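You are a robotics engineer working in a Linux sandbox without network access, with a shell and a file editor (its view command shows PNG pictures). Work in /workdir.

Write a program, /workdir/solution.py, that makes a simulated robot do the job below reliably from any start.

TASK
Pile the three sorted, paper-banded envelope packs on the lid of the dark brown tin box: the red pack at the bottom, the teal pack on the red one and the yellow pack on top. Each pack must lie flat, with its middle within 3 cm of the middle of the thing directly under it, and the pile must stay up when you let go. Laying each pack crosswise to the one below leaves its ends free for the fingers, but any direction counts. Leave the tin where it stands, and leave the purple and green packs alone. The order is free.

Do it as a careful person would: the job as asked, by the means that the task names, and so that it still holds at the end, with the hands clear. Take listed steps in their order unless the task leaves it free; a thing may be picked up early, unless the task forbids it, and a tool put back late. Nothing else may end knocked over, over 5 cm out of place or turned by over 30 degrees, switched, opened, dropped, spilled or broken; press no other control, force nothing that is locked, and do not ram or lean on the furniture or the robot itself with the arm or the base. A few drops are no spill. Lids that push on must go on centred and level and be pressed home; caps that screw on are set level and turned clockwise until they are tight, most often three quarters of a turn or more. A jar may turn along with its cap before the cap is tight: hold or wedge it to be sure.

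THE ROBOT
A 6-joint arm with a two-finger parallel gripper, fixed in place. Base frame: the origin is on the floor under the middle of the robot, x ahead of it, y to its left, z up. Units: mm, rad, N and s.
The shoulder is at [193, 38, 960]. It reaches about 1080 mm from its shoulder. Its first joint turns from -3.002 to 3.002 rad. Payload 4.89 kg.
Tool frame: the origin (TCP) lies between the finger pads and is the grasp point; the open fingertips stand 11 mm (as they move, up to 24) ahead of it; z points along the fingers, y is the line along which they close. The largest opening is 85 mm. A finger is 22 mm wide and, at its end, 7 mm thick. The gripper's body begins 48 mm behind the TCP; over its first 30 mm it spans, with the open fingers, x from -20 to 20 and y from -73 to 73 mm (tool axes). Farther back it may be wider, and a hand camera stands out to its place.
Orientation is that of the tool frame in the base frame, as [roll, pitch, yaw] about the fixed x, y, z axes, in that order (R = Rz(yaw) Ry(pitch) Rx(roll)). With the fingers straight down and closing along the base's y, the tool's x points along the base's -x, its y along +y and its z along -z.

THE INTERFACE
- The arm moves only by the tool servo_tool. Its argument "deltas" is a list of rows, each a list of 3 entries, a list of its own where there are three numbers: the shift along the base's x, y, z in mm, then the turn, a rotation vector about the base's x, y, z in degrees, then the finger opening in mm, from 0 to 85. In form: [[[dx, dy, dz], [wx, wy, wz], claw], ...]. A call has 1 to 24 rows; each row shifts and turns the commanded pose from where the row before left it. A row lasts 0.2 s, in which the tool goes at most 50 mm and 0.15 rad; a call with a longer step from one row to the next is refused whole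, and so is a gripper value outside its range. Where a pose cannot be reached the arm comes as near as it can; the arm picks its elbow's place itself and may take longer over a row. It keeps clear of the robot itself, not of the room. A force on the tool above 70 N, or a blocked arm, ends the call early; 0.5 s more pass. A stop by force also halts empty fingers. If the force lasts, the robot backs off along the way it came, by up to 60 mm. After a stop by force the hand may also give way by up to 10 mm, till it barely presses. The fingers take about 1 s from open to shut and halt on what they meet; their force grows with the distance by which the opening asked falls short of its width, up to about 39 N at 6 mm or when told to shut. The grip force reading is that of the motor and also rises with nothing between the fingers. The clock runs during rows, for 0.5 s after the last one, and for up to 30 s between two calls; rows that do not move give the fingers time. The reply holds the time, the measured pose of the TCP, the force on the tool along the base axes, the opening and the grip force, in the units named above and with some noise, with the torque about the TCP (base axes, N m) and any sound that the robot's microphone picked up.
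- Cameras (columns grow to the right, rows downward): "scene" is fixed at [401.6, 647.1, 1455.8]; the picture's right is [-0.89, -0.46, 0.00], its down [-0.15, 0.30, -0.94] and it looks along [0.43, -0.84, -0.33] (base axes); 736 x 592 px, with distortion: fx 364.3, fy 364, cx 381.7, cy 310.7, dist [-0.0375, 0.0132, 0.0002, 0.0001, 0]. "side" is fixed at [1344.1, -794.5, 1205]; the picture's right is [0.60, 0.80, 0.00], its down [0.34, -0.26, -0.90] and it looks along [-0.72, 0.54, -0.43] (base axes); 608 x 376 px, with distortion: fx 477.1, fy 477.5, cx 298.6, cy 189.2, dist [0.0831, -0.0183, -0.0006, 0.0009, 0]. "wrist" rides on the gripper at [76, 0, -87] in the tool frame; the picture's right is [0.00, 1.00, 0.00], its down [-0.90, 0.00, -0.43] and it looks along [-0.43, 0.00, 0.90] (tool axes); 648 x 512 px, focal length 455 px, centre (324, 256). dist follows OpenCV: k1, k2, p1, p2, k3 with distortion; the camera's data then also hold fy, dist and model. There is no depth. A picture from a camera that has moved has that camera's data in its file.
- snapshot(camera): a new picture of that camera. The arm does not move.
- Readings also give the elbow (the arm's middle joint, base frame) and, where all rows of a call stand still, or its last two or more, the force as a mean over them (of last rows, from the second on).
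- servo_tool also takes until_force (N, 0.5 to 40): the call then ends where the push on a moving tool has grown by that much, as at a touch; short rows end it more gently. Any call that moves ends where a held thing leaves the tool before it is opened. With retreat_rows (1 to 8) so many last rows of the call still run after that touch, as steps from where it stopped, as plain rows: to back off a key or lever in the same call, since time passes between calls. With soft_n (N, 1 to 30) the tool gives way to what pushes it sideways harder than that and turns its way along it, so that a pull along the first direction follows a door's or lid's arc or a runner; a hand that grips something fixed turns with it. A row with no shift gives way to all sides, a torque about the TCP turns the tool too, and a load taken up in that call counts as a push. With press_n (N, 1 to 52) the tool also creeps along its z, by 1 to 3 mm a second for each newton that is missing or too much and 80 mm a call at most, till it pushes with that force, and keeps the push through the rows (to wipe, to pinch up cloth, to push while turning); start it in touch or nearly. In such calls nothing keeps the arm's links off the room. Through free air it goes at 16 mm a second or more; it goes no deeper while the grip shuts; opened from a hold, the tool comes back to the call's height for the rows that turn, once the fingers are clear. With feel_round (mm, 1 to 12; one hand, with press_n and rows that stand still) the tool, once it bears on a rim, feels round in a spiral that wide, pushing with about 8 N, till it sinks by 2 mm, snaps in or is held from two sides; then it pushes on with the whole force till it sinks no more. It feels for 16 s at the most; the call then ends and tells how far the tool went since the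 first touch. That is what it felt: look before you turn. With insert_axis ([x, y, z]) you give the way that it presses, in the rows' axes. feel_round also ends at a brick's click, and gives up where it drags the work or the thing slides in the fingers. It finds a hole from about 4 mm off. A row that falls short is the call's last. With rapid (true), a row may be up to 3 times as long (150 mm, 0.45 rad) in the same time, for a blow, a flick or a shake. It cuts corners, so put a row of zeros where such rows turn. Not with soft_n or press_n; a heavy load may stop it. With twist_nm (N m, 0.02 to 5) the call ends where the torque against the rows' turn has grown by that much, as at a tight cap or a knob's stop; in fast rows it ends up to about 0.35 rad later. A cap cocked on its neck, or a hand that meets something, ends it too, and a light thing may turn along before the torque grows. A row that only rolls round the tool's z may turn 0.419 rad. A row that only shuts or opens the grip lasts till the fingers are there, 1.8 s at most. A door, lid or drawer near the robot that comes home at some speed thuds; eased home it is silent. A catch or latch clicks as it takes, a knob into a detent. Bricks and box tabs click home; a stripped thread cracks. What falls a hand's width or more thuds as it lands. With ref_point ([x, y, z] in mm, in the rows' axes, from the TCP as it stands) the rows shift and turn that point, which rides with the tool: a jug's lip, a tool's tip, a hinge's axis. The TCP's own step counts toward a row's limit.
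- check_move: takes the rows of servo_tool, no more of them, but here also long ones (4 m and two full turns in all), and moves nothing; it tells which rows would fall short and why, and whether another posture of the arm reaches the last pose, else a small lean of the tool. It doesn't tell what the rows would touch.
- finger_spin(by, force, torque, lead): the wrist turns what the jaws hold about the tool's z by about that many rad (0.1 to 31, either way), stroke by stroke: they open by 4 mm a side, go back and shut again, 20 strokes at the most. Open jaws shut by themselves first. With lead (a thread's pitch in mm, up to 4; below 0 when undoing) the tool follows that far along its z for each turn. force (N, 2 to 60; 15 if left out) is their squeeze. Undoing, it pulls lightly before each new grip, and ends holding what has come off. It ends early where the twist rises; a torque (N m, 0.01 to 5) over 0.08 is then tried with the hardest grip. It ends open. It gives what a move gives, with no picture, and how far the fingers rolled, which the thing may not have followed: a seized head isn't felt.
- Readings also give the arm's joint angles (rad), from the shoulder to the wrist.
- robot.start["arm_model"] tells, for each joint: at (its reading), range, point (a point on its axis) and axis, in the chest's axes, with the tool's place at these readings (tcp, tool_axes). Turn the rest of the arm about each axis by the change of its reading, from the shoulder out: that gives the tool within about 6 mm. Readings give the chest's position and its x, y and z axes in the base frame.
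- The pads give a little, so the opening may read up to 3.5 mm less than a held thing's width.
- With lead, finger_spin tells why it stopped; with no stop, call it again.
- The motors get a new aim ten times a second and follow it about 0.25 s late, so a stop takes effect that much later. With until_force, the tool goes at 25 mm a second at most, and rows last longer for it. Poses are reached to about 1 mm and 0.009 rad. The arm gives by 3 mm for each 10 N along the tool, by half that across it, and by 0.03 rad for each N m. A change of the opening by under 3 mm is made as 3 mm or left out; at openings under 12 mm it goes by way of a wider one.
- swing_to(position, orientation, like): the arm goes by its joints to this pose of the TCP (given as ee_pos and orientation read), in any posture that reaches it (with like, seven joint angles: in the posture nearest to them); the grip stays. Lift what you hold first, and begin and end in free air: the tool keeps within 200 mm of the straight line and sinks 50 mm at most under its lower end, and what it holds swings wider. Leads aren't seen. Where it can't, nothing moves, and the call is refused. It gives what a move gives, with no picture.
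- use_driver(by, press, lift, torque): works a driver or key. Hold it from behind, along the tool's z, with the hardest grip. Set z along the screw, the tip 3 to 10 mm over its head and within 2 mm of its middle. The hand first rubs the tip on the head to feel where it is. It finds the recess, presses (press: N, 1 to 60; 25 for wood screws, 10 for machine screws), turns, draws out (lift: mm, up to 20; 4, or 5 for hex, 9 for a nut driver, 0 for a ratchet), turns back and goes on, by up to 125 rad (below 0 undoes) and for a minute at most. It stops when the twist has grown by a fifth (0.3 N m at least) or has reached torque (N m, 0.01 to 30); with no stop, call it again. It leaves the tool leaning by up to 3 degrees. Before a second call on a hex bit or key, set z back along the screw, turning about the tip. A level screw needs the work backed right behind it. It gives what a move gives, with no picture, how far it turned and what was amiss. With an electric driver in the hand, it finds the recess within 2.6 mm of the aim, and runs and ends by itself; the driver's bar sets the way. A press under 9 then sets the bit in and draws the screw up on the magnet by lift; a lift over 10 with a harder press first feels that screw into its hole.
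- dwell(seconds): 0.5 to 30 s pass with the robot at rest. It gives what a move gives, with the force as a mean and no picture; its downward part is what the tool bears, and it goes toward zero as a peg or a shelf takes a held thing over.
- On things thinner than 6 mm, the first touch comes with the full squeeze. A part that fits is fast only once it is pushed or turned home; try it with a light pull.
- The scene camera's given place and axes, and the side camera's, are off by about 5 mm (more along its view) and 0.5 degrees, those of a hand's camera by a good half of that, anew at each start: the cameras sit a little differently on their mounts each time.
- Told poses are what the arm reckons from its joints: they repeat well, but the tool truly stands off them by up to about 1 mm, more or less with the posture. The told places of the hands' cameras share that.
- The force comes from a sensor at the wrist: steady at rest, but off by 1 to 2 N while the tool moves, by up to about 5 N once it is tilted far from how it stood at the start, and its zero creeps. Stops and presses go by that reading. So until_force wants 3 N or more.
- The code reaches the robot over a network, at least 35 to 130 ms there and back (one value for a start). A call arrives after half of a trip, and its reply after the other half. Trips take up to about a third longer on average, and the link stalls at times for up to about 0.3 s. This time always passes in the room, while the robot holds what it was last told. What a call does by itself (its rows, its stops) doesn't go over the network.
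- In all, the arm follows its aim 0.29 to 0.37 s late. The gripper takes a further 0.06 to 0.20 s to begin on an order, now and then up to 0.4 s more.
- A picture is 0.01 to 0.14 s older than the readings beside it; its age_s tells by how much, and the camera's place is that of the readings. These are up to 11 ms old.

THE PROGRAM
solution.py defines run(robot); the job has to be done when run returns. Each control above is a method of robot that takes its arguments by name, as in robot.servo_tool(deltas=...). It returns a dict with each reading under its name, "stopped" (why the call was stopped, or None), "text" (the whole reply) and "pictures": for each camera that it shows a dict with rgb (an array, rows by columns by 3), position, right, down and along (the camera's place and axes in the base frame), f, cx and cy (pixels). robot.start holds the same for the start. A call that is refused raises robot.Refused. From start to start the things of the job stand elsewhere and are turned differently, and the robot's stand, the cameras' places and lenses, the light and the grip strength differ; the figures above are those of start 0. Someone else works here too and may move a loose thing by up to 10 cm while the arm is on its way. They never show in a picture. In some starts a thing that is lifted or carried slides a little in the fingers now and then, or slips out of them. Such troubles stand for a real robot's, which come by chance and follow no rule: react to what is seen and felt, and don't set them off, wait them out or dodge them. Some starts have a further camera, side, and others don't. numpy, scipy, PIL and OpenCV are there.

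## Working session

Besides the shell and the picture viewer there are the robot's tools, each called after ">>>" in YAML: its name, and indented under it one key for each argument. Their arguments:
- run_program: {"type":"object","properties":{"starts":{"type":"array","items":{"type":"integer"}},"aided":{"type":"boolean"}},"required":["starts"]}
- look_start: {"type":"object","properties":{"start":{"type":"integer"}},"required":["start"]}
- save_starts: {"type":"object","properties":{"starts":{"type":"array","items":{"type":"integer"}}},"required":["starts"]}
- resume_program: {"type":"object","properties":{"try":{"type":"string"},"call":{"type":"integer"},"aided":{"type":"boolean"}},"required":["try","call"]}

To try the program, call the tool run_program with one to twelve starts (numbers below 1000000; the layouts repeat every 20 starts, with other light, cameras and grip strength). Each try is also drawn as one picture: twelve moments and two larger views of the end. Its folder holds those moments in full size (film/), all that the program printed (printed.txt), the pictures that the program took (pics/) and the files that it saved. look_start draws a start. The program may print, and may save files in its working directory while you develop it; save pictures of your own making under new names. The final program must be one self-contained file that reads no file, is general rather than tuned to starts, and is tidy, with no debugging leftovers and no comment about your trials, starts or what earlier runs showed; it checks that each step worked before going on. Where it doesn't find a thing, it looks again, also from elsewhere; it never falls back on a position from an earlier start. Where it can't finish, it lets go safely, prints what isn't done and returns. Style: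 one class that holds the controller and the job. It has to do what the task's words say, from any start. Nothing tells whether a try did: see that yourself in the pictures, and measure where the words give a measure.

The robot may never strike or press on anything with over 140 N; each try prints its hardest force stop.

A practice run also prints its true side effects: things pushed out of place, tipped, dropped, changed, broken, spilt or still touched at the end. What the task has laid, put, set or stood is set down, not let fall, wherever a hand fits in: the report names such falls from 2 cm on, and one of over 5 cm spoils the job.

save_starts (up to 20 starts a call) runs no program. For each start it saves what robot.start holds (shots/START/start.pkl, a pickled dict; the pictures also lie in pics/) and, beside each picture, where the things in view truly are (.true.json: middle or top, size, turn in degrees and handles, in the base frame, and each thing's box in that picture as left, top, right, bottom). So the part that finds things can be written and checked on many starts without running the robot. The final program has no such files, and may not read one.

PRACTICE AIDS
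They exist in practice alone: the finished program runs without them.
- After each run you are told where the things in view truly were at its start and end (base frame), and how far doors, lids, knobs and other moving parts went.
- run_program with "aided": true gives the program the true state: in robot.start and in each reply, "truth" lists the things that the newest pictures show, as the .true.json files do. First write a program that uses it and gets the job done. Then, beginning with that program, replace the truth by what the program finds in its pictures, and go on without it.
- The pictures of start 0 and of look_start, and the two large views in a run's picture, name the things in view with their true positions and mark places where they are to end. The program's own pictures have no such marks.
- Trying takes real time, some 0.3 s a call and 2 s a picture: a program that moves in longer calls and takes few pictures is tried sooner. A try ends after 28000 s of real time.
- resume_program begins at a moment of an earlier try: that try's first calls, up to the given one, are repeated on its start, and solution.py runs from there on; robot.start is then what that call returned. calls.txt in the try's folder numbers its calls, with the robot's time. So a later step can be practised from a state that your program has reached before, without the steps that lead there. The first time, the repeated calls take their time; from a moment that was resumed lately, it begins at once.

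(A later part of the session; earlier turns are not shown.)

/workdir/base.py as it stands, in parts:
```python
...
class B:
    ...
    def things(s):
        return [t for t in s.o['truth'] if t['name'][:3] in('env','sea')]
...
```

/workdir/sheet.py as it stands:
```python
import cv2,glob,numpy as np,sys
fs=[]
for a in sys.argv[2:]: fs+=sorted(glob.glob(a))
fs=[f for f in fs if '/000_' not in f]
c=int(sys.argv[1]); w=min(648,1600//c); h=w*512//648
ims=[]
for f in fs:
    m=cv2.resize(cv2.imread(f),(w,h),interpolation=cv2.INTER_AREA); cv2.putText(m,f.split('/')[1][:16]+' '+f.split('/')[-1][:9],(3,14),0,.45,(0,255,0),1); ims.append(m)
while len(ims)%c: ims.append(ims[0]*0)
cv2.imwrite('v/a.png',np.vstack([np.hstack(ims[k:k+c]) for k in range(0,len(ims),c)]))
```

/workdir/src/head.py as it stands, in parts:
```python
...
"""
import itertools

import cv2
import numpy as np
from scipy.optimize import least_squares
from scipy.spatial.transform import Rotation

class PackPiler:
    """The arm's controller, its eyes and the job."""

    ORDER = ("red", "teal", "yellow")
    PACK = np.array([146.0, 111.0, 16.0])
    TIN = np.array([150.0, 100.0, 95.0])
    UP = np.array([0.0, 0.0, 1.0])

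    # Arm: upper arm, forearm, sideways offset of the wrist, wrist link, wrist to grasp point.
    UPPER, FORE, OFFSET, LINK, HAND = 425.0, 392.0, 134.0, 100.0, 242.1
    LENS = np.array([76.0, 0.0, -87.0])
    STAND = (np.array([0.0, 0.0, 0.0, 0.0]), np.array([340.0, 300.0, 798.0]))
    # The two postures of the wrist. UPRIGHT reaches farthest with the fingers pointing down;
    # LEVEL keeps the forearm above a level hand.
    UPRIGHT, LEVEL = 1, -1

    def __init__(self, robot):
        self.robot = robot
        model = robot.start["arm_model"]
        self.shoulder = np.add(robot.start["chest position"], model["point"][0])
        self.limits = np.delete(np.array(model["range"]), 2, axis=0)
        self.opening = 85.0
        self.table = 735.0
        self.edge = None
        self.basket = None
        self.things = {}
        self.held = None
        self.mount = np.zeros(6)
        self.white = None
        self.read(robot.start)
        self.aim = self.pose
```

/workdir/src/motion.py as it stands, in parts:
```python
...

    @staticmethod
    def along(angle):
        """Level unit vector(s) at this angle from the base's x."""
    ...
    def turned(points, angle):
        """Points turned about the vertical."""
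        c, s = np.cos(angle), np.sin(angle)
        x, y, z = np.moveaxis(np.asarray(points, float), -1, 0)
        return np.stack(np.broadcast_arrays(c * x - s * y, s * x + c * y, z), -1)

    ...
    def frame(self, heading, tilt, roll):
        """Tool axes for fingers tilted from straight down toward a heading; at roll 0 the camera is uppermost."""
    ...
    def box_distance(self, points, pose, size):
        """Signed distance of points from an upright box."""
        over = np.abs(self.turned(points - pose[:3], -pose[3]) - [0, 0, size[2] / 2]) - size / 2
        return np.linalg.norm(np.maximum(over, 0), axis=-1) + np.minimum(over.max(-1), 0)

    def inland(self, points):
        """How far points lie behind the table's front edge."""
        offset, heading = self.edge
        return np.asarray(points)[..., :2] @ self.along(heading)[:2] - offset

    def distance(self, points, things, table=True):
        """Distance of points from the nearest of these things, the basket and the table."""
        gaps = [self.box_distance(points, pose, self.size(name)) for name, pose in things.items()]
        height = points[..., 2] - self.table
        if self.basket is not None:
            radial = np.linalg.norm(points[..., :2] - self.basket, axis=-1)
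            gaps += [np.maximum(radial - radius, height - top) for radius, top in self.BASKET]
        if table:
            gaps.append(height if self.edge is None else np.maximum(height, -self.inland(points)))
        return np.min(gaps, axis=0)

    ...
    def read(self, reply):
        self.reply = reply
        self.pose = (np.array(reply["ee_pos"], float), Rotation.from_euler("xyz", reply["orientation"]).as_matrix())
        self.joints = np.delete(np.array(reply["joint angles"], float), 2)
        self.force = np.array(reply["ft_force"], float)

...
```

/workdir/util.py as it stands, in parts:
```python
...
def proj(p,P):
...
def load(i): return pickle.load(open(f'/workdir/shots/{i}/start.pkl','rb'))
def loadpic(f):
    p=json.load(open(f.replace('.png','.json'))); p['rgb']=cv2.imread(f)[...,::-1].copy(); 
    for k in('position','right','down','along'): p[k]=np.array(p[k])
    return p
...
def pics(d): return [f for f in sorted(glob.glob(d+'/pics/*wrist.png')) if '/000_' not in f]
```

View /workdir/v/a.png

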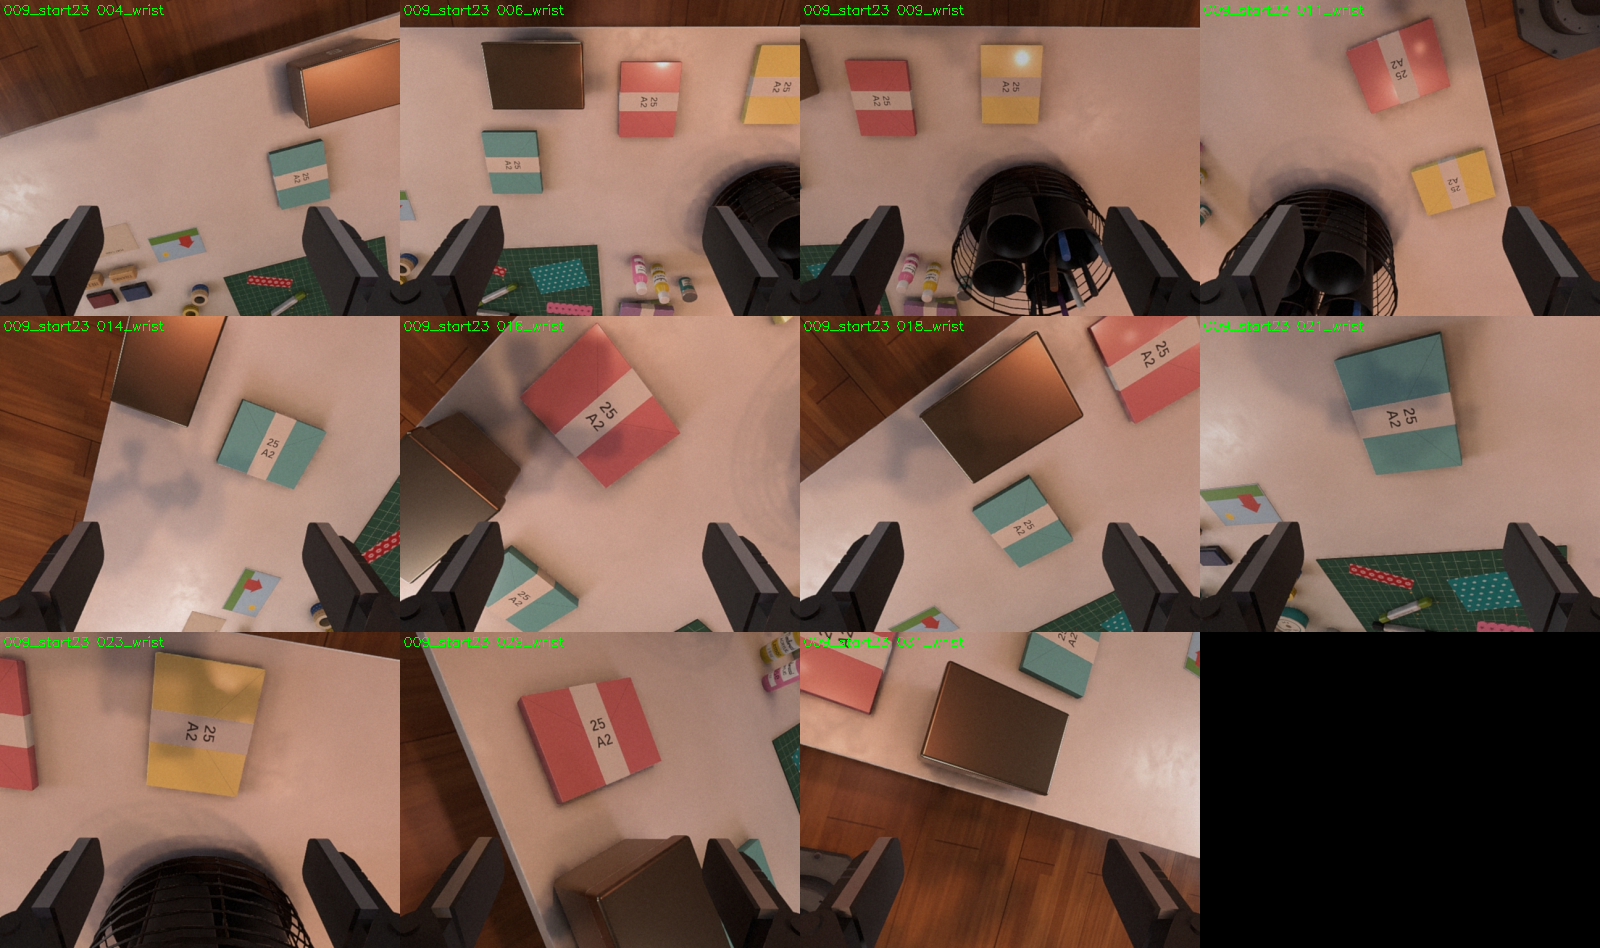

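View /workdir/start0/pics/000_scene.png

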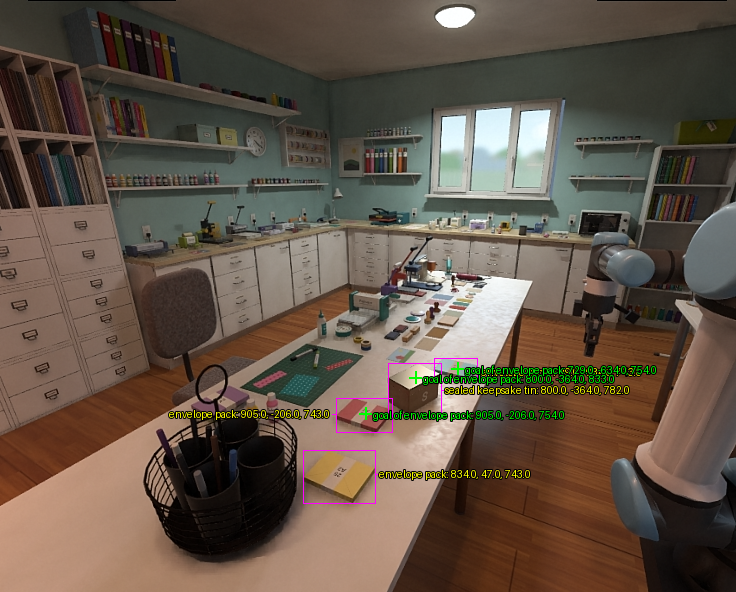

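```bash
cd /workdir && cat e4.py | head -80; cat runs/008_start0/printed.txt | cut -c1-220 | head -60; python3 sheet.py 4 'runs/008_start0/pics/*wrist.png'
```

```text
def U(h): return V(np.cos(np.radians(h)),np.sin(np.radians(h)),0)
def run(robot):
    b=B(robot)
    EDGE=595
    b.move([620,-200,1050],frame(0,0,180))
    R=frame(15,30,0)
    b.move([750,-206,950],frame(0,0,-90),g=80)
    b.move([850,-206,900],R,g=80)
    b.move([880,-206,785],R)
    b.move([900,-206,775]); b.move([900,-206,750],until_force=4); b.snap('side')
    z=b.mp[2]
    for f in (0,.25,.5,.75,1):
        b.move(V(900,-206,z-2)*(1-f)+f*V(EDGE+20,-150,z-2),step=15,hold=2); b.tr()
    b.snap('side'); b.snap()
    b.move(b.p+V(0,0,30)); b.p=b.mp.copy()
    b.move([620,-150,1050],frame(0,0,-90),g=50); b.snap(); b.tr()
    t=b.things()[0]; c=V(*t['centre']); h=t['yaw']-30; u=U(h)
    if c[0]>EDGE+35: return
    R=frame(h,90,90)
    b.swing([650,-150,1000],R,-1)
    d=24
    tcp=c+U(t['yaw'])*(-73+d)+U(t['yaw']+90)*20-u*23.5
    b.move(tcp-u*45+V(0,0,130),R)
    b.move(tcp-u*45,R); b.snap()
    b.move(tcp,R,step=15,hold=2); b.snap()
    b.move(tcp,g=0,hold=3); b.tr(); b.snap()
    b.move(tcp+V(0,0,15),step=8,hold=3); b.tr(); b.snap()
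    b.move(tcp+V(0,0,150),step=25,hold=3); b.tr(); b.snap();b.snap('side')
    tin=b.things()[1]; T=V(*tin['centre']); h=tin['yaw']+90; u=U(h-30)
    R=frame(h-30,90,90)
    tcp=T+U(h)*(-50-6-5.5)+U(h+90)*20-u*23.5; tcp[2]=838
    b.move(tcp+V(0,0,50),R,step=30,ang=5,hold=3); b.tr(); b.snap()
    b.move(tcp+V(0,0,8),step=20,hold=3); b.tr(); b.snap()
    for k in (4,2,1,0,-1,-2,-4):
        b.move(tcp+V(0,0,k),hold=3); b.tr()
    b.move(tcp,hold=1)
    b.move(tcp,g=26,hold=3); b.tr(); b.snap(); b.snap('side')
    b.move(tcp-u*50,step=15); b.tr(); b.snap()
    b.move(tcp-u*80+V(0,0,150),g=85); b.tr()
move [ 620 -200 1050] -> [620.1, -199.4, 1049.6] dR [-0.02  0.11 -0.03] F [-0.4, 0.2, 0.2] T [-0.03, -0.07, 0.01] g 85.2 0.1 q [-0.569, 0.229, 0.0, 1.553, 1.782, 1.573, -0.569] t 2.7 STOP None []
move [ 750 -206  950] -> [749.6, -206.1, 949.0] dR [ 0.11 -0.09  0.18] F [-0.6, 0.0, 0.1] T [0.0, -0.09, 0.0] g 80.5 0.1 q [-0.478, 0.585, 0.0, 1.306, 1.89, 1.569, 1.089] t 6.1 STOP None []
move [ 850 -206  900] -> [849.3, -206.7, 900.2] dR [0.1  0.3  0.11] F [-1.8, -0.3, -0.7] T [-0.02, -0.22, 0.01] g 80.5 0.1 q [-0.529, 0.71, 0.0, 1.422, 2.512, 1.208, 2.419] t 9.1 STOP None []
move [ 880 -206  785] -> [880.3, -206.7, 785.1] dR [0.09 0.36 0.29] F [-1.7, -0.7, -0.6] T [0.04, -0.2, 0.04] g 80.5 0.0 q [-0.508, 0.934, 0.0, 1.346, 2.665, 1.215, 2.438] t 10.4 STOP None []
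move [ 900 -206  775] -> [900.0, -206.7, 775.6] dR [-0.01  0.33  0.23] F [-1.8, -0.5, -1.0] T [0.02, -0.23, 0.04] g 80.5 0.1 q [-0.496, 0.984, 0.0, 1.269, 2.644, 1.222, 2.452] t 11.4 STOP None []
move [ 900 -206  750] -> [900.0, -206.7, 767.3] dR [-0.06  0.32  0.2 ] F [-1.4, -0.9, 0.5] T [0.04, -0.16, 0.09] g 80.5 0.6 q [-0.494, 0.998, 0.0, 1.269, 2.658, 1.222, 2.45] t 12.8 STOP stopped in row 1: the force on the
  truth [('envelo', [905.0, -206.0, 743.0], 0.0, 0), ('sealed', [800.0, -364.0, 782.0], -111.0, 0), ('envelo', [729.0, -634.0, 743.0], 0.0, 0), ('envelo', [834.0, 47.0, 743.0], 0.0, 0)]
move [ 900.  -206.   765.3] -> [899.9, -206.5, 767.2] dR [-0.03  0.21  0.2 ] F [-0.3, -2.0, 2.8] T [0.02, -0.2, 0.06] g 80.5 1.1 q [-0.494, 0.998, 0.0, 1.271, 2.662, 1.222, 2.452] t 14.3 STOP None []
  truth [('env', [905.0, -206.0, 743.0], 0.0, 0), ('sea', [800.0, -364.0, 782.0], -111.0, 0), ('env', [729.0, -634.0, 743.0], 0.0, 0), ('env', [834.0, 47.0, 743.0], 0.0, 0)]
move [ 828.8 -192.   765.3] -> [829.4, -192.2, 767.1] dR [-0.02 -0.03  0.05] F [1.1, -1.0, 3.5] T [0.17, -0.11, 0.04] g 80.5 1.2 q [-0.525, 0.873, 0.0, 1.55, 2.808, 1.208, 2.424] t 16.5 STOP None []
  truth [('env', [837.0, -192.0, 743.0], 0.0, 0), ('sea', [800.0, -364.0, 782.0], -111.0, 0), ('env', [729.0, -634.0, 743.0], 0.0, 0), ('env', [834.0, 47.0, 743.0], 0.0, 0)]
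move [ 757.5 -178.   765.3] -> [758.4, -178.4, 767.2] dR [ 0.05 -0.07  0.2 ] F [0.8, -0.9, 3.4] T [0.13, -0.16, 0.0] g 80.5 0.6 q [-0.565, 0.763, 0.0, 1.794, 2.929, 1.192, 2.384] t 18.7 STOP None []
  truth [('env', [768.0, -178.0, 743.0], 1.0, 0), ('sea', [800.0, -364.0, 782.0], -111.0, 0), ('env', [729.0, -634.0, 743.0], 0.0, 0), ('env', [834.0, 47.0, 743.0], 0.0, 0)]
move [ 686.2 -164.   765.3] -> [687.2, -164.5, 767.1] dR [-0.01 -0.03  0.11] F [1.4, -0.9, 4.0] T [0.14, -0.14, 0.02] g 80.5 1.5 q [-0.614, 0.668, 0.0, 2.016, 3.039, 1.176, 2.335] t 20.9 STOP None []
  truth [('env', [698.0, -165.0, 743.0], 1.0, 0), ('sea', [800.0, -364.0, 782.0], -111.0, 0), ('env', [729.0, -634.0, 743.0], 0.0, 0), ('env', [834.0, 47.0, 743.0], 0.0, 0)]
move [ 615.  -150.   765.3] -> [616.9, -149.7, 766.9] dR [ 0.05 -0.07  0.09] F [1.2, -0.6, 4.4] T [0.09, -0.18, 0.0] g 80.5 0.9 q [-0.677, 0.583, 0.0, 2.225, 3.138, 1.154, 2.271] t 23.1 STOP None []
  truth [('env', [629.0, -150.0, 743.0], 1.0, 0), ('sea', [800.0, -364.0, 782.0], -111.0, 0), ('env', [729.0, -634.0, 743.0], 0.0, 0), ('env', [834.0, 47.0, 743.0], 0.0, 0)]
  truth [('envelo', [629.0, -150.0, 743.0], 1.0, 0), ('sealed', [800.0, -364.0, 782.0], -111.0, 0), ('envelo', [729.0, -634.0, 743.0], 0.0, 0), ('envelo', [834.0, 47.0, 743.0], 0.0, 0)]
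  truth [('envelo', [629.0, -150.0, 743.0], 1.0, 0), ('sealed', [800.0, -364.0, 782.0], -111.0, 0), ('envelo', [729.0, -634.0, 743.0], 0.0, 0), ('envelo', [834.0, 47.0, 743.0], 0.0, 0)]
move [ 615.  -150.   795.3] -> [615.8, -150.0, 794.9] dR [-0.    0.09  0.2 ] F [-1.1, -0.7, -1.2] T [0.05, -0.15, 0.05] g 80.5 0.0 q [-0.677, 0.504, 0.0, 2.229, 3.058, 1.155, 2.269] t 24.4 STOP None []
move [ 620 -150 1050] -> [619.7, -149.8, 1050.4] dR [-0.11 -0.09  0.13] F [0.2, 0.1, -0.4] T [-0.01, 0.02, -0.01] g 50.5 0.1 q [-0.494, 0.19, 0.0, 1.599, 1.792, 1.571, 1.075] t 27.3 STOP None []
  truth [('envelo', [629.0, -150.0, 743.0], 1.0, 0), ('sealed', [800.0, -364.0, 782.0], -111.0, 0), ('envelo', [729.0, -634.0, 743.0], 0.0, 0), ('envelo', [834.0, 47.0, 743.0], 0.0, 0)]
  truth [('env', [629.0, -150.0, 743.0], 1.0, 0), ('sea', [800.0, -364.0, 782.0], -111.0, 0), ('env', [729.0, -634.0, 743.0], 0.0, 0), ('env', [834.0, 47.0, 743.0], 0.0, 0)]
swing [ 650 -150 1000] -> [649.9, -149.6, 999.9] dR [ 0.26 -0.13  0.23] F [-0.8, -0.6, -3.3] T [-0.27, -0.32, 0.26] g 50.5 0.1 q [-0.449, 0.185, 0.0, 2.173, 0.789, -1.627, 1.576] t 32.0 STOP None []
move [519.7 -97.6 873. ] -> [519.0, -97.4, 873.1] dR [ 0.21 -0.1   0.23] F [-0.4, -1.0, -3.5] T [-0.29, -0.33, 0.28] g 50.5 0.0 q [-0.492, 0.346, 0.0, 2.632, 1.407, -1.581, 1.574] t 33.8 STOP None []
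move [519.7 -97.6 743. ] -> [519.0, -97.8, 742.7] dR [ 0.1  -0.3   0.11] F [-0.7, -0.8, -2.8] T [-0.24, -0.25, 0.29] g 50.5 0.0 q [-0.494, 0.942, 0.0, 2.552, 1.927, -1.58, 1.574] t 35.2 STOP None []
  truth [('envelo', [629.0, -150.0, 743.0], 1.0, 0), ('sealed', [800.0, -364.0, 782.0], -111.0, 0), ('envelo', [729.0, -634.0, 743.0], 0.0, 0), ('envelo', [834.0, 47.0, 743.0], 0.0, 0)]
move [ 559.1 -119.5  743. ] -> [558.2, -119.7, 743.2] dR [ 0.16 -0.07  0.17] F [-1.1, 0.0, -3.4] T [-0.3, -0.32, 0.22] g 50.5 0.0 q [-0.497, 0.89, 0.0, 2.45, 1.772, -1.578, 1.574] t 37.3 STOP None []
  truth [('envelo', [629.0, -150.0, 743.0], 1.0, 0), ('sealed', [800.0, -364.0, 782.0], -111.0, 0), ('envelo', [729.0, -634.0, 743.0], 0.0, 0), ('envelo', [834.0, 47.0, 743.0], 0.0, 0)]
move [ 559.1 -119.5  743. ] -> [558.2, -119.6, 743.1] dR [ 0.16 -0.07  0.17] F [-1.3, -0.1, -3.6] T [-0.32, -0.34, 0.24] g 15.5 38.6 q [-0.497, 0.89, 0.0, 2.45, 1.77, -1.578, 1.574] t 39.6 STOP None []
  truth [('env', [629.0, -150.0, 743.0], 1.0, 0), ('sea', [800.0, -364.0, 782.0], -111.0, 0), ('env', [729.0, -634.0, 743.0], 0.0, 0), ('env', [834.0, 47.0, 743.0], 0.0, 0)]
  truth [('envelo', [629.0, -150.0, 743.0], 1.0, 0), ('sealed', [800.0, -364.0, 782.0], -111.0, 0), ('envelo', [729.0, -634.0, 743.0], 0.0, 0), ('envelo', [834.0, 47.0, 743.0], 0.0, 0)]
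move [ 559.1 -119.5  758. ] -> [558.2, -119.6, 757.8] dR [ 0.18 -0.02  0.17] F [-0.9, -0.6, -4.8] T [-0.31, -0.32, 0.25] g 15.5 39.1 q [-0.497, 0.836, 0.0, 2.466, 1.728, -1.578, 1.574] t 41.6 STOP None []
  truth [('env', [629.0, -150.0, 758.0], 1.0, 0), ('sea', [800.0, -364.0, 782.0], -111.0, 0), ('env', [729.0, -634.0, 743.0], 0.0, 0), ('env', [834.0, 47.0, 743.0], 0.0, 0)]
  truth [('envelo', [629.0, -150.0, 758.0], 1.0, 0), ('sealed', [800.0, -364.0, 782.0], -111.0, 0), ('envelo', [729.0, -634.0, 743.0], 0.0, 0), ('envelo', [834.0, 47.0, 743.0], 0.0, 0)]
move [ 559.1 -119.5  893. ] -> [558.3, -119.0, 893.2] dR [ 0.18 -0.02  0.17] F [-0.1, -0.4, -4.9] T [-0.3, -0.34, 0.16] g 15.5 39.0 q [-0.496, 0.307, 0.0, 2.512, 1.246, -1.578, 1.574] t 44.3 STOP None []
  truth [('env', [629.0, -149.0, 893.0], 1.0, 0), ('sea', [800.0, -364.0, 782.0], -111.0, 0), ('env', [729.0, -634.0, 743.0], 0.0, 0), ('env', [834.0, 47.0, 743.0], 0.0, 0)]
  truth [('envelo', [629.0, -149.0, 893.0], 1.0, 0), ('sealed', [800.0, -364.0, 782.0], -111.0, 0), ('envelo', [729.0, -634.0, 743.0], 0.0, 0), ('envelo', [834.0, 47.0, 743.0], 0.0, 0)]
  truth [('envelo', [629.0, -149.0, 893.0], 1.0, 0), ('sealed', [800.0, -364.0, 782.0], -111.0, 0), ('envelo', [729.0, -634.0, 743.0], 0.0, 0), ('envelo', [834.0, 47.0, 743.0], 0.0, 0)]
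move [ 735. -305.  888.] -> [734.4, -304.3, 887.6] dR [-0.17 -0.14 -0.  ] F [0.2, -0.3, -4.1] T [-0.36, -0.18, 0.14] g 15.5 38.5 q [-0.473, 0.682, 0.0, 1.77, 0.885, -1.988, 1.569] t 47.7 STOP None []
  truth [('env', [788.0, -359.0, 888.0], -21.0, 0), ('sea', [800.0, -364.0, 782.0], -111.0, 0), ('env', [729.0, -634.0, 743.0], 0.0, 0), ('env', [834.0, 47.0, 743.0], 0.0, 0)]
  truth [('envelo', [788.0, -359.0, 888.0], -21.0, 0), ('sealed', [800.0, -364.0, 782.0], -111.0, 0), ('envelo', [729.0, -634.0, 743.0], 0.0, 0), ('envelo', [834.0, 47.0, 743.0], 0.0, 0)]
move [ 735. -305.  846.] -> [734.0, -304.5, 845.6] dR [-0.17 -0.14 -0.  ] F [0.6, -0.3, -3.8] T [-0.32, -0.15, 0.12] g 15.5 39.3 q [-0.473, 0.763, 0.0, 1.772, 0.967, -1.988, 1.569] t 49.8 STOP None []
  truth [('env', [788.0, -359.0, 846.0], -21.0, 0), ('sea', [800.0, -364.0, 782.0], -111.0, 0), ('env', [729.0, -634.0, 743.0], 0.0, 0), ('env', [834.0, 47.0, 743.0], 0.0, 0)]
  truth [('envelo', [788.0, -359.0, 846.0], -21.0, 0), ('sealed', [800.0, -364.0, 782.0], -111.0, 0), ('envelo', [729.0, -634.0, 743.0], 0.0, 0), ('envelo', [834.0, 47.0, 743.0], 0.0, 0)]
move [ 735. -305.  842.] -> [734.1, -304.6, 841.3] dR [-0.17 -0.14 -0.  ] F [-0.4, -1.0, -3.7] T [-0.3, -0.15, 0.29] g 15.5 39.1 q [-0.473, 0.771, 0.0, 1.772, 0.976, -1.988, 1.569] t 51.5 STOP None []
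  truth [('env', [788.0, -359.0, 842.0], -21.0, 0), ('sea', [800.0, -364.0, 782.0], -111.0, 0), ('env', [729.0, -634.0, 743.0], 0.0, 0), ('env', [834.0, 47.0, 743.0], 0.0, 0)]
move [ 735. -305.  840.] -> [734.2, -304.7, 839.1] dR [-0.17 -0.14 -0.  ] F [0.8, -0.5, -3.6] T [-0.28, -0.13, 0.12] g 15.5 39.0 q [-0.473, 0.777, 0.0, 1.772, 0.979, -1.988, 1.569] t 53.1 STOP None []
  truth [('env', [788.0, -359.0, 839.0], -21.0, 0), ('sea', [800.0, -364.0, 782.0], -111.0, 0), ('env', [729.0, -634.0, 743.0], 0.0, 0), ('env', [834.0, 47.0, 743.0], 0.0, 0)]
move [ 735. -305.  839.] -> [734.3, -304.7, 839.2] dR [-0.17 -0.14 -0.  ] F [0.6, -0.3, -3.9] T [-0.32, -0.16, 0.12] g 15.5 39.5 q [-0.473, 0.777, 0.0, 1.772, 0.979, -1.988, 1.569] t 54.7 STOP None []
  truth [('env', [788.0, -359.0, 839.0], -21.0, 0), ('sea', [800.0, -364.0, 782.0], -111.0, 0), ('env', [729.0, -634.0, 743.0], 0.0, 0), ('env', [834.0, 47.0, 743.0], 0.0, 0)]
move [ 735. -305.  838.] -> [734.0, -304.7, 838.1] dR [-0.17 -0.14 -0.  ] F [0.6, -0.7, -4.4] T [-0.38, -0.21, 0.17] g 15.5 38.8 q [-0.473, 0.778, 0.0, 1.772, 0.981, -1.988, 1.569] t 56.3 STOP None []
  truth [('env', [788.0, -359.0, 838.0], -21.0, 0), ('sea', [800.0, -364.0, 782.0], -111.0, 0), ('env', [729.0, -634.0, 743.0], 0.0, 0), ('env', [834.0, 47.0, 743.0], 0.0, 0)]
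move [ 735. -305.  837.] -> [734.2, -304.5, 837.5] dR [-0.11 -0.39 -0.01] F [0.8, -0.3, -0.9] T [-0.39, -0.22, 0.16] g 15.5 38.7 q [-0.473, 0.78, 0.0, 1.772, 0.986, -1.988, 1.571] t 57.9 STOP None []
  truth [('env', [788.0, -359.0, 838.0], -21.0, 0), ('sea', [800.0, -364.0, 782.0], -111.0, 0), ('env', [729.0, -634.0, 743.0], 0.0, 0), ('env', [834.0, 47.0, 743.0], 0.0, 0)]
move [ 735. -305.  836.] -> [734.2, -304.5, 837.3] dR [-0.21 -0.54 -0.01] F [-0.3, 0.0, 2.2] T [-0.36, -0.37, 0.16] g 15.5 39.0 q [-0.473, 0.784, 0.0, 1.772, 0.995, -1.988, 1.573] t 59.5 STOP None []
  truth [('env', [788.0, -359.0, 838.0], -21.0, 0), ('sea', [800.0, -364.0, 782.0], -111.0, 0), ('env', [729.0, -634.0, 743.0], 0.0, 0), ('env', [834.0, 47.0, 743.0], 0.0, 0)]
move [ 735. -305.  834.] -> [734.2, -304.5, 837.1] dR [-0.32 -0.77 -0.01] F [-0.9, -0.3, 4.7] T [-0.43, -0.43, 0.2] g 15.5 38.4 q [-0.473, 0.784, 0.0, 1.773, 1.0, -1.988, 1.573] t 61.0 STOP None []
  truth [('env', [788.0, -359.0, 838.0], -21.0, 1), ('sea', [800.0, -364.0, 782.0], -111.0, 0), ('env', [729.0, -634.0, 743.0], 0.0, 0), ('env', [834.0, 47.0, 743.0], 0.0, 0)]
move [ 735. -305.  838.] -> [734.3, -304.6, 837.5] dR [-0.1  -0.23 -0.01] F [0.9, -0.4, -2.1] T [-0.35, -0.25, 0.11] g 15.5 39.0 q [-0.473, 0.78, 0.0, 1.77, 0.984, -1.988, 1.571] t 62.2 STOP None []
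```

View /workdir/v/a.png

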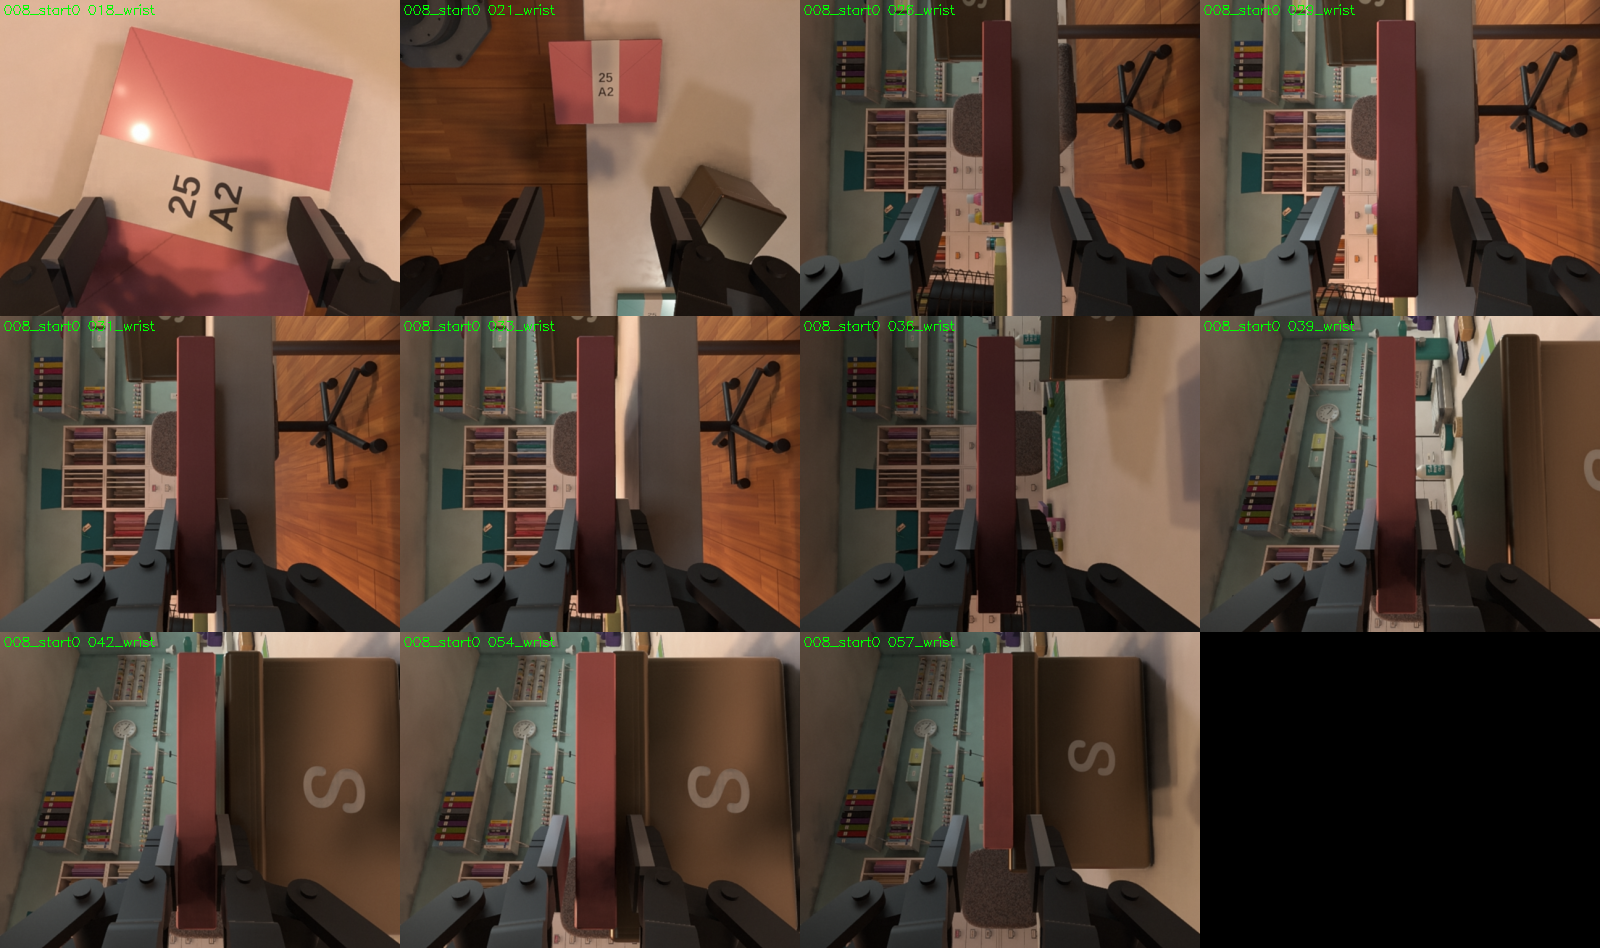

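```bash
cd /workdir && cat > t1.py <<'E'
from util import *
for s in (21,23,26,27,31,34):
    print(s)
    for f in pics(f'runs/009_start{s}'):
        p=loadpic(f); X,Y=np.meshgrid(np.arange(640,1000,5),np.arange(-700,400,5)); u,v=proj(p,np.stack([X,Y,X*0+735],-1))
        ok=(u>0)&(u<647)&(v>0)&(v<330); c=p['rgb'][v[ok].astype(int),u[ok].astype(int)].astype(float)+6
        l=c.min(1); c=c[l>np.percentile(l,55)]; m=np.median(c,0)
        print('  ',m.round(),np.log(m/m[1])[[0,2]].round(2),end='')
    print()
E
python3 t1.py
```

```text
21
   [167. 139. 122.] [ 0.18 -0.13]   [182. 148. 128.] [ 0.21 -0.15]   [181. 141. 116.] [ 0.25 -0.2 ]   [182. 140. 117.] [ 0.26 -0.18]   [177. 148. 131.] [ 0.18 -0.12]   [144. 113.  93.] [ 0.24 -0.19]   [187. 157. 139.] [ 0.17 -0.12]   [175. 148. 133.] [ 0.16 -0.11]   [190. 148. 121.] [ 0.25 -0.2 ]   [160. 125. 102.] [ 0.25 -0.2 ]   [181. 153. 136.] [ 0.17 -0.12]
23
   [191. 155. 140.] [ 0.21 -0.1 ]   [196. 157. 140.] [ 0.22 -0.11]   [173. 137. 121.] [ 0.23 -0.12]   [182. 144. 129.] [ 0.23 -0.11]   [195. 158. 143.] [ 0.21 -0.1 ]   [200. 157. 138.] [ 0.24 -0.13]   [191. 152. 136.] [ 0.23 -0.11]   [188. 154. 141.] [ 0.2  -0.09]   [195. 151. 132.] [ 0.26 -0.13]   [175. 141. 126.] [ 0.22 -0.11]   [204. 171. 157.] [ 0.18 -0.09]
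26
   [253. 208. 190.] [ 0.2  -0.09]   [249. 204. 183.] [ 0.2  -0.11]   [240. 188. 167.] [ 0.24 -0.12]   [232. 180. 158.] [ 0.25 -0.13]   [259. 211. 195.] [ 0.2  -0.08]   [259. 203. 183.] [ 0.24 -0.1 ]   [212. 178. 168.] [ 0.17 -0.06]   [180. 158. 150.] [ 0.13 -0.05]   [254. 203. 183.] [ 0.22 -0.1 ]   [251. 198. 181.] [ 0.24 -0.09]   [236. 196. 181.] [ 0.19 -0.08]
27
   [209. 182. 162.] [ 0.14 -0.12]   [175. 153. 137.] [ 0.13 -0.11]   [194. 165. 144.] [ 0.16 -0.14]   [173. 147. 130.] [ 0.16 -0.12]   [194. 170. 152.] [ 0.13 -0.11]   [188. 157. 130.] [ 0.18 -0.19]   [165. 142. 124.] [ 0.15 -0.14]   [190. 165. 147.] [ 0.14 -0.12]   [188. 156. 128.] [ 0.19 -0.2 ]   [189. 155. 130.] [ 0.2  -0.18]   [171. 143. 124.] [ 0.18 -0.14]
31
   [261. 249. 223.] [ 0.05 -0.11]   [259. 212. 182.] [ 0.2  -0.15]   [242. 189. 160.] [ 0.25 -0.17]   [252. 196. 167.] [ 0.25 -0.16]   [230. 188. 164.] [ 0.2  -0.14]   [226. 177. 151.] [ 0.24 -0.16]   [223. 188. 166.] [ 0.17 -0.12]   [246. 227. 210.] [ 0.08 -0.08]   [236. 185. 156.] [ 0.24 -0.17]   [258. 206. 176.] [ 0.23 -0.16]   [231. 189. 166.] [ 0.2  -0.13]
34
   [197. 166. 147.] [ 0.17 -0.12]   [194. 161. 139.] [ 0.19 -0.15]   [196. 157. 133.] [ 0.22 -0.17]   [192. 157. 134.] [ 0.2  -0.16]   [179. 150. 131.] [ 0.18 -0.14]   [205. 165. 138.] [ 0.22 -0.18]   [188. 156. 136.] [ 0.19 -0.14]   [203. 170. 148.] [ 0.18 -0.14]   [167. 133. 111.] [ 0.23 -0.18]   [201. 160. 134.] [ 0.23 -0.18]   [213. 179. 157.] [ 0.17 -0.13]
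```

```bash
cd /workdir && cat > src/vision.py <<'E'
    # ------------------------------------------------------------------ pictures

    @staticmethod
    def ramp(value, low, high):
        """0 at low, rising evenly to 1 at high."""
        return np.clip((value - low) / (high - low), 0.0, 1.0)

    @staticmethod
    def sample(image, pixels):
        """The image at a table of pixels; NaN outside of it."""
        return cv2.remap(image, pixels.clip(-1e4, 1e4).astype(np.float32), None, cv2.INTER_LINEAR, borderValue=np.nan)

    def project(self, view, points):
        """Pixels and depths of points in a picture."""
        local = ((points - view.lens) @ view.axes.T - self.mount[:3]) @ Rotation.from_rotvec(self.mount[3:]).as_matrix()
        depth = np.maximum(local[..., 2:], 1.0)
        return view.centre + view.focal * local[..., :2] / depth, depth[..., 0]

    def snap(self):
        """A wrist picture in log colours, with the fingers blanked out."""
        picture = self.robot.snapshot(camera="wrist")["pictures"]["wrist"]
        colour = np.log(cv2.GaussianBlur(np.asarray(picture["rgb"], np.float32), (0, 0), 0.8) + 6)
        view = SimpleNamespace(lens=np.array(picture["position"], float), focal=picture["f"], colour=colour, tints={},
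                               axes=np.array([picture[key] for key in ("right", "down", "along")], float),
                               centre=np.array([picture["cx"], picture["cy"]]) - 0.5)
        half, tip = self.reply["grip_width"] / 2, self.tip(self.reply["grip_width"])
        slack = 1.5 if self.mount.any() else 5.0
        for side in (-1, 1):
            finger = [(s * (wide + slack), side * (half + out), z) for s in (-1, 1) for wide, out, z in (
                (11, -slack, tip + slack), (11, 8 + slack, tip + slack), (15, 25 + slack, tip - 38),
                (15, -slack, -60), (20, -half / 2, -60), (15, 55, -60))]
            pixels = self.project(view, self.pose[0] + np.array(finger) @ self.pose[1].T)[0]
            cv2.fillConvexPoly(colour, cv2.convexHull(pixels.astype(np.int32)), (np.nan,) * 3)
        return view

    def tabletop(self, view):
        """The colours that a picture shows where the front of the table should be."""
        cells = self.cells(self.table)[::2, ::2]
        colours = self.sample(view.colour, self.project(view, cells)[0])
        return colours[np.isfinite(colours[..., 0]) & (self.inland(cells) > 20) & (cells[..., 0] < self.FIELD[0][1] - 150)]

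    def balance(self, views):
        """Take the table's colour for white."""
        colours = np.vstack([self.tabletop(view) for view in views])
        self.white = np.median(colours[colours.min(1) > np.median(colours.min(1))], axis=0)

    def tint(self, view, name):
        """For each pixel, from 0 to 1: how well its colour suits this thing."""
        if name not in view.tints:
            bare = self.tabletop(view) - self.white
            bare = bare[np.ptp(bare, axis=1) < 0.2, 1]
            colour = view.colour - self.white
            light = colour[..., 1] - (np.percentile(bare, 60) if len(bare) > 300 else 0.0)
            hue = colour[..., 0] - colour[..., 1] + 1j * (colour[..., 2] - colour[..., 1])
            if name == "table":
                tint = self.ramp(np.abs(hue), 0.38, 0.18) * self.ramp(light, -1.2, -0.8)
            elif name == "basket":
                tint = self.ramp(light, -0.6, -1.3) * self.ramp(np.abs(hue), 0.45, 0.25)
            else:
                match = hue / complex(*self.HUES[name])
                tint = self.ramp(match.real, 0.2, 0.75) * self.ramp(np.abs(match.imag) / (0.4 + np.abs(match.real)), 0.4, 0.2)
                if name == "tin":
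                    tint = np.maximum(tint * self.ramp(colour[..., 2] - colour[..., 1] + light, -0.1, -0.5), self.ramp(light, -0.55, -1.0))
            view.tints[name] = tint.astype(np.float32)
        return view.tints[name]

    # ------------------------------------------------------------ finding things

    def cells(self, height):
        """The grid of the floor plan, at a height."""
        x, y = np.meshgrid(*(np.arange(*span, self.CELL) for span in self.FIELD), indexing="ij")
        return np.stack([x, y, np.full(x.shape, height)], -1)

    def hidden(self, points, view, name=None):
        """Which of these points some other known thing hides from the camera."""
        sight = view.lens - points
        sight /= np.linalg.norm(sight, axis=-1, keepdims=True)
        rays = points[..., None, :] + np.array([3, 12, 26, 42, 65, 95, 130, 180])[:, None] * sight[..., None, :]
        covered = np.zeros(points.shape[:-1], bool)
        for other, pose in self.things.items():
            if other != name:
                covered |= (self.box_distance(rays, pose, self.size(other)) < -0.5).any(-1)
        return covered

    def plans(self, views, name, heights):
        """For each picture a floor plan: 1 where the thing's colour shows at all these heights, NaN where unseen."""
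        return np.array([np.min([self.sample(self.tint(view, name), self.project(view, self.cells(height))[0])
                                 for height in heights], axis=0) for view in views])

    @staticmethod
    def vote(plans):
        """The floor plans' joint evidence, from -1 to 1; 0 where nothing is seen."""
        return (np.nansum(2 * plans - 1, axis=0) / np.maximum(np.isfinite(plans).sum(0), 1)).astype(np.float32)

    def stencil(self, size, yaw):
        """A patch of the floor plan round a footprint: each cell's place in its frame and distance from it."""
        steps = self.CELL * np.arange(-45, 46)
        steps = steps[np.abs(steps) < np.hypot(*size[:2]) / 2 + 20]
        x, y = np.meshgrid(steps, steps, indexing="ij")
        local = self.turned(np.stack([x, y, 0 * x], -1), -yaw)[..., :2]
        return local, (np.abs(local) - size[:2] / 2).max(-1)

    def peak(self, evidence, inside, around):
        """Score and cell of the place where the evidence best fills one mask and avoids the other."""
        kernel = (inside / inside.sum() - around / around.sum()) / 2
        scores = cv2.filter2D(evidence, -1, kernel, borderType=cv2.BORDER_CONSTANT)
        return scores.max(), np.unravel_index(scores.argmax(), scores.shape)

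    def search(self, name, views, height):
        """The likeliest rough pose of a thing that stands at this height."""
        size, cells = self.size(name), self.cells(height)
        evidence = self.vote(self.plans(views, name, (height, height + size[2])))
        for other, pose in self.things.items():
            if other != name and pose[2] > height + size[2] - 4:
                evidence[self.box_distance(self.cells(pose[2] + 1), pose, self.size(other)) < 4] = 0
        if name == "tin":
            evidence[self.inland(cells) < 3] = 0
        found = []
        for yaw in np.radians(np.arange(-90, 90, 7.5)):
            local, distance = self.stencil(size, yaw)
            band = np.abs(local[..., 0]) < (0 if name == "tin" else self.BAND / 2)
            score, cell = self.peak(evidence, (distance < 0) & ~band, (distance < 16) & ((distance > 2) | band))
            found.append((score, *cells[cell], yaw))
        return np.array(max(found)[1:])

    def rims(self, name, pose, view):
        """The edges that bound a thing's colour in a picture: points on them, their way, and the way into the colour."""
        size = self.size(name)
        eye = self.turned(view.lens - pose[:3], -pose[3])
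        blocks = [(-size[0] / 2, size[0] / 2)] if name == "tin" else [(-size[0] / 2, -self.BAND / 2), (self.BAND / 2, size[0] / 2)]
        rims = []
        for ends in blocks:
            bounds = np.array([ends, (-size[1] / 2, size[1] / 2), (0, size[2])])
            shown = np.stack([eye < bounds[:, 0], eye > bounds[:, 1]], 1)
            shown[0] &= np.abs(ends) > self.BAND
            for (way, face, back), i, j in itertools.product(itertools.permutations(range(3)), (0, 1), (0, 1)):
                if shown[face, i] and not shown[back, j]:
                    rim = np.zeros((3, 12, 3))
                    rim[0, :, way] = bounds[way, 0] + np.linspace(0.1, 0.9, 12) * np.ptp(bounds[way])
                    rim[0, :, face], rim[0, :, back] = bounds[face, i], bounds[back, j]
                    rim[1, :, way], rim[2, :, back] = np.ptp(bounds[way]) / 100, 1 - 2 * j
                    rims.append(rim)
        return np.concatenate(rims + [np.zeros((3, 0, 3))], 1)

    def trace(self, name, pose, view, reach):
        """Follow a thing's expected outline and find where, within this reach, its colour really ends."""
        points, way, inward = self.rims(name, pose, view)
        pixels, depth = self.project(view, self.placed(points, pose))
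        way, inward = (self.project(view, self.placed(points + step, pose))[0] - pixels for step in (way, inward))
        length = np.linalg.norm(way, axis=1) + 1e-9
        normals = way[:, ::-1] * [1, -1] / length[:, None]
        normals *= -np.sign((normals * inward).sum(1))[:, None]
        keep = (length > 0.2) & (depth > 30) & ~self.hidden(self.placed(points, pose), view, name)
        if not keep.any():
            return None
        scale = depth / view.focal
        span = np.maximum(reach / scale, 3.0)[:, None]
        steps = np.arange(-int(span[keep].max()) - 3, int(span[keep].max()) + 4)
        profile = self.sample(self.tint(view, name), pixels[:, None] + steps[:, None] * normals[:, None])
        keep &= np.isfinite(profile[:, np.abs(steps) <= 4]).all(1)
        if not keep.any():
            return None
        slopes = sliding_window_view(np.nan_to_num(profile[:, :-1] - profile[:, 1:]), 6, axis=1)
        near = np.abs(steps[3:-3]) / span
        best = np.argmax(slopes.sum(-1) * (1 - near / 2) * (near <= 1), axis=1)
        slope = slopes[np.arange(len(best)), best]
        weight = np.maximum(slope, 0) ** 2 + 1e-9
        shift = steps[3:-3][best] + weight @ np.linspace(-2.5, 2.5, 6) / weight.sum(1)
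        return SimpleNamespace(view=view, points=points[keep], normals=normals[keep], scale=scale[keep],
                               pixels=(pixels + shift[:, None] * normals)[keep], found=slope.sum(1)[keep] > 0.25)

    def traces(self, name, pose, views, reach):
        return [trace for view in views if (trace := self.trace(name, pose, view, reach))]

    def misfit(self, traces, pose):
        """How far each traced point lies from the outline of a thing in this pose, in units of its uncertainty."""
        return np.concatenate([((self.project(t.view, self.placed(t.points, pose))[0] - t.pixels) * t.normals).sum(1)[t.found]
                               * (t.scale / (0.6 + t.scale / 2))[t.found] for t in traces] + [[]])

    def fit(self, name, pose, views, reach=14.0):
        """Fit a thing's outline to the pictures: its pose, the share of the outline that agrees, and how much was in view."""
        start, leeway = pose, np.array([60.0, 60.0, 10.0 if name != "tin" else 0.5, 0.6])
        for reach in (reach, reach / 2, 5.0, 3.0):
            traces = self.traces(name, pose, views, reach)
            pose = least_squares(lambda p: np.append(self.misfit(traces, p), (p - start) / leeway), pose,
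                                 x_scale=leeway, loss="soft_l1" if reach > 5 else "cauchy", xtol=1e-5).x
        count = sum(len(t.points) for t in traces)
        return pose, (np.abs(self.misfit(traces, pose)) < 2.0).sum() / max(count, 1), count

    def calibrate(self, views):
        """Adjust the camera's place on its mount and the table's height until all pictures agree."""
        names = [name for name, pose in self.things.items() if pose[2] < self.table + 8]
        for reach in (9.0, 5.0, 3.0):
            traces = [self.traces(name, self.things[name], views, reach) for name in names]

            def misfits(values):
                self.mount, self.table = values[:6], values[6]
                for name, (x, y, yaw) in zip(names, values[7:].reshape(-1, 3)):
                    self.things[name] = np.array([x, y, self.table, yaw])
                prior = self.mount / ([1.0] * 3 + [0.002] * 3)
                return np.concatenate([self.misfit(t, self.things[name]) for name, t in zip(names, traces)] + [prior])

            values = np.concatenate([self.mount, [self.table]] + [self.things[name][[0, 1, 3]] for name in names])
            misfits(least_squares(misfits, values, x_scale="jac", loss="soft_l1").x)

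    def find_edge(self, views):
        """The table's front edge, as a line through the places where the floor gives way to it."""
        cells = self.cells(self.table)
        plans = self.plans(views, "table", [self.table])
        slopes = sliding_window_view(np.nan_to_num(np.diff(plans, axis=1)), 4, axis=1)
        drops = slopes.sum(-1) * (np.nancumsum(plans, axis=1)[:, :-4] < 8)
        view, column = np.nonzero(drops.max(1) > 0.6)
        if len(view) < 60:
            return False
        row = drops.argmax(1)[view, column]
        weight = np.maximum(slopes[view, row, column], 0)
        x = cells[row, column, 0] + self.CELL * (weight @ np.arange(0.5, 4) / weight.sum(1))
        y = cells[row, column, 1]
        # From in front of the table its side shows as well, and the edge seems nearer than it is.
        doubt = 1 + np.maximum(x - np.array([v.lens[0] for v in views])[view], 0) / 8
        line = least_squares(lambda e: (x * np.cos(e[1]) + y * np.sin(e[1]) - e[0]) / doubt, [np.median(x), 0.0],
                             x_scale=[1.0, 0.002], loss="cauchy")
        self.edge = tuple(line.x)
        return np.median(np.abs(line.fun)) < 2.0

    def find_basket(self, views):
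        """The place of the tall black basket, if there is one."""
        evidence = self.vote(self.plans(views, "basket", (self.table + 20, self.table + 120)))
        evidence[self.inland(self.cells(self.table)) < 0] = 0
        radial = np.linalg.norm(self.stencil(np.full(2, 2 * self.BASKET[0][0]), 0.0)[0], axis=-1) / self.BASKET[0][0]
        score, cell = self.peak(evidence, radial < 0.78, (radial > 0.85) & (radial < 1.0))
        self.basket = self.cells(self.table)[cell][:2] if score > 0.3 else None
        return score

E
python3 - <<'E'
import re
s=open('/workdir/src/head.py').read()
s=s.replace("import itertools\n","import itertools\nfrom types import SimpleNamespace\n").replace("import numpy as np\n","import numpy as np\nfrom numpy.lib.stride_tricks import sliding_window_view\n")
s=s.replace('''    UP = np.array([0.0, 0.0, 1.0])
''','''    BAND = 38.0
    # The pen basket as two cylinders of radius and height: its bowl and its handle.
    BASKET = ((170.0, 225.0), (60.0, 400.0))
    # Colours as the logarithms of red and of blue over green, with the table for white.
    HUES = {"red": (0.48, 0.04), "teal": (-0.43, 0.04), "yellow": (0.05, -0.45), "tin": (0.27, -0.24)}
    # The floor plan: the spans in x and y that the arm can work in, and the size of a cell.
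    FIELD, CELL = ((420.0, 1180.0), (-880.0, 560.0)), 4.0
    UP = np.array([0.0, 0.0, 1.0])
''')
s=s.replace("self.edge = None","self.edge = (480.0, 0.0)")
open('/workdir/src/head.py','w').write(s)
s=open('/workdir/src/motion.py').read()
s=s.replace('''    @staticmethod
    def half_turn''','''    def placed(self, points, pose):
        """Points of a thing's own frame in the base frame."""
        return self.turned(points, pose[3]) + pose[:3]

    @staticmethod
    def half_turn''')
s=s.replace("gaps.append(height if self.edge is None else np.maximum(height, -self.inland(points)))","gaps.append(np.maximum(height, -self.inland(points)))")
open('/workdir/src/motion.py','w').write(s)
E
cat > off.py <<'E'
import util,numpy as np,cv2,time,types
from util import loadpic,pics,truth,load
from scipy.spatial.transform import Rotation
def make(start,parts=('head','motion','vision')):
    ns={}; exec(compile(''.join(open(f'/workdir/src/{p}.py').read() for p in parts),'sol','exec'),ns)
    class Rb:
        def snapshot(self,camera): return {'pictures':{'wrist':self.pic}}
    r=Rb(); r.start=load(start%20); return ns['PackPiler'](r)
CAM=np.array([[0,1,0],[-0.9029,0,-0.4298],[-0.4298,0,0.9029]])
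def view(b,f,g=85.):
    p=loadpic(f); A=np.array([p['right'],p['down'],p['along']]); R=A.T@CAM
    b.pose=(p['position']-R@b.LENS,R); b.reply={'grip_width':g}; b.robot.pic=p
    v=b.snap(); v.rgb=p['rgb']; return v
E
cat > t2.py <<'E'
from off import *
import sys
s=int(sys.argv[1]); b=make(s); fs=pics(f'runs/009_start{s}'); V=[view(b,f) for f in fs]; b.balance(V[:5])
rows=[]
for k in eval(sys.argv[2]):
    v=V[k]; m=v.rgb.copy(); m[np.isnan(v.colour[...,0])]//=2; m[np.isnan(v.colour[...,0]),2]=120
    T=lambda n:np.nan_to_num(b.tint(v,n),nan=.3)*255
    rows.append(np.hstack([m,np.dstack([T('red')+T('yellow'),T('teal')+T('yellow'),T('teal')]).clip(0,255),np.dstack([T('tin')]*3),np.dstack([T('basket'),T('table'),T('table')])]).astype('u1'))
cv2.imwrite('v/a.png',cv2.resize(np.vstack(rows)[...,::-1],None,fx=.6,fy=.6,interpolation=cv2.INTER_AREA))
E
python3 t2.py 23 '(0,2,5,6,9)'
```

```text
(no output)
```

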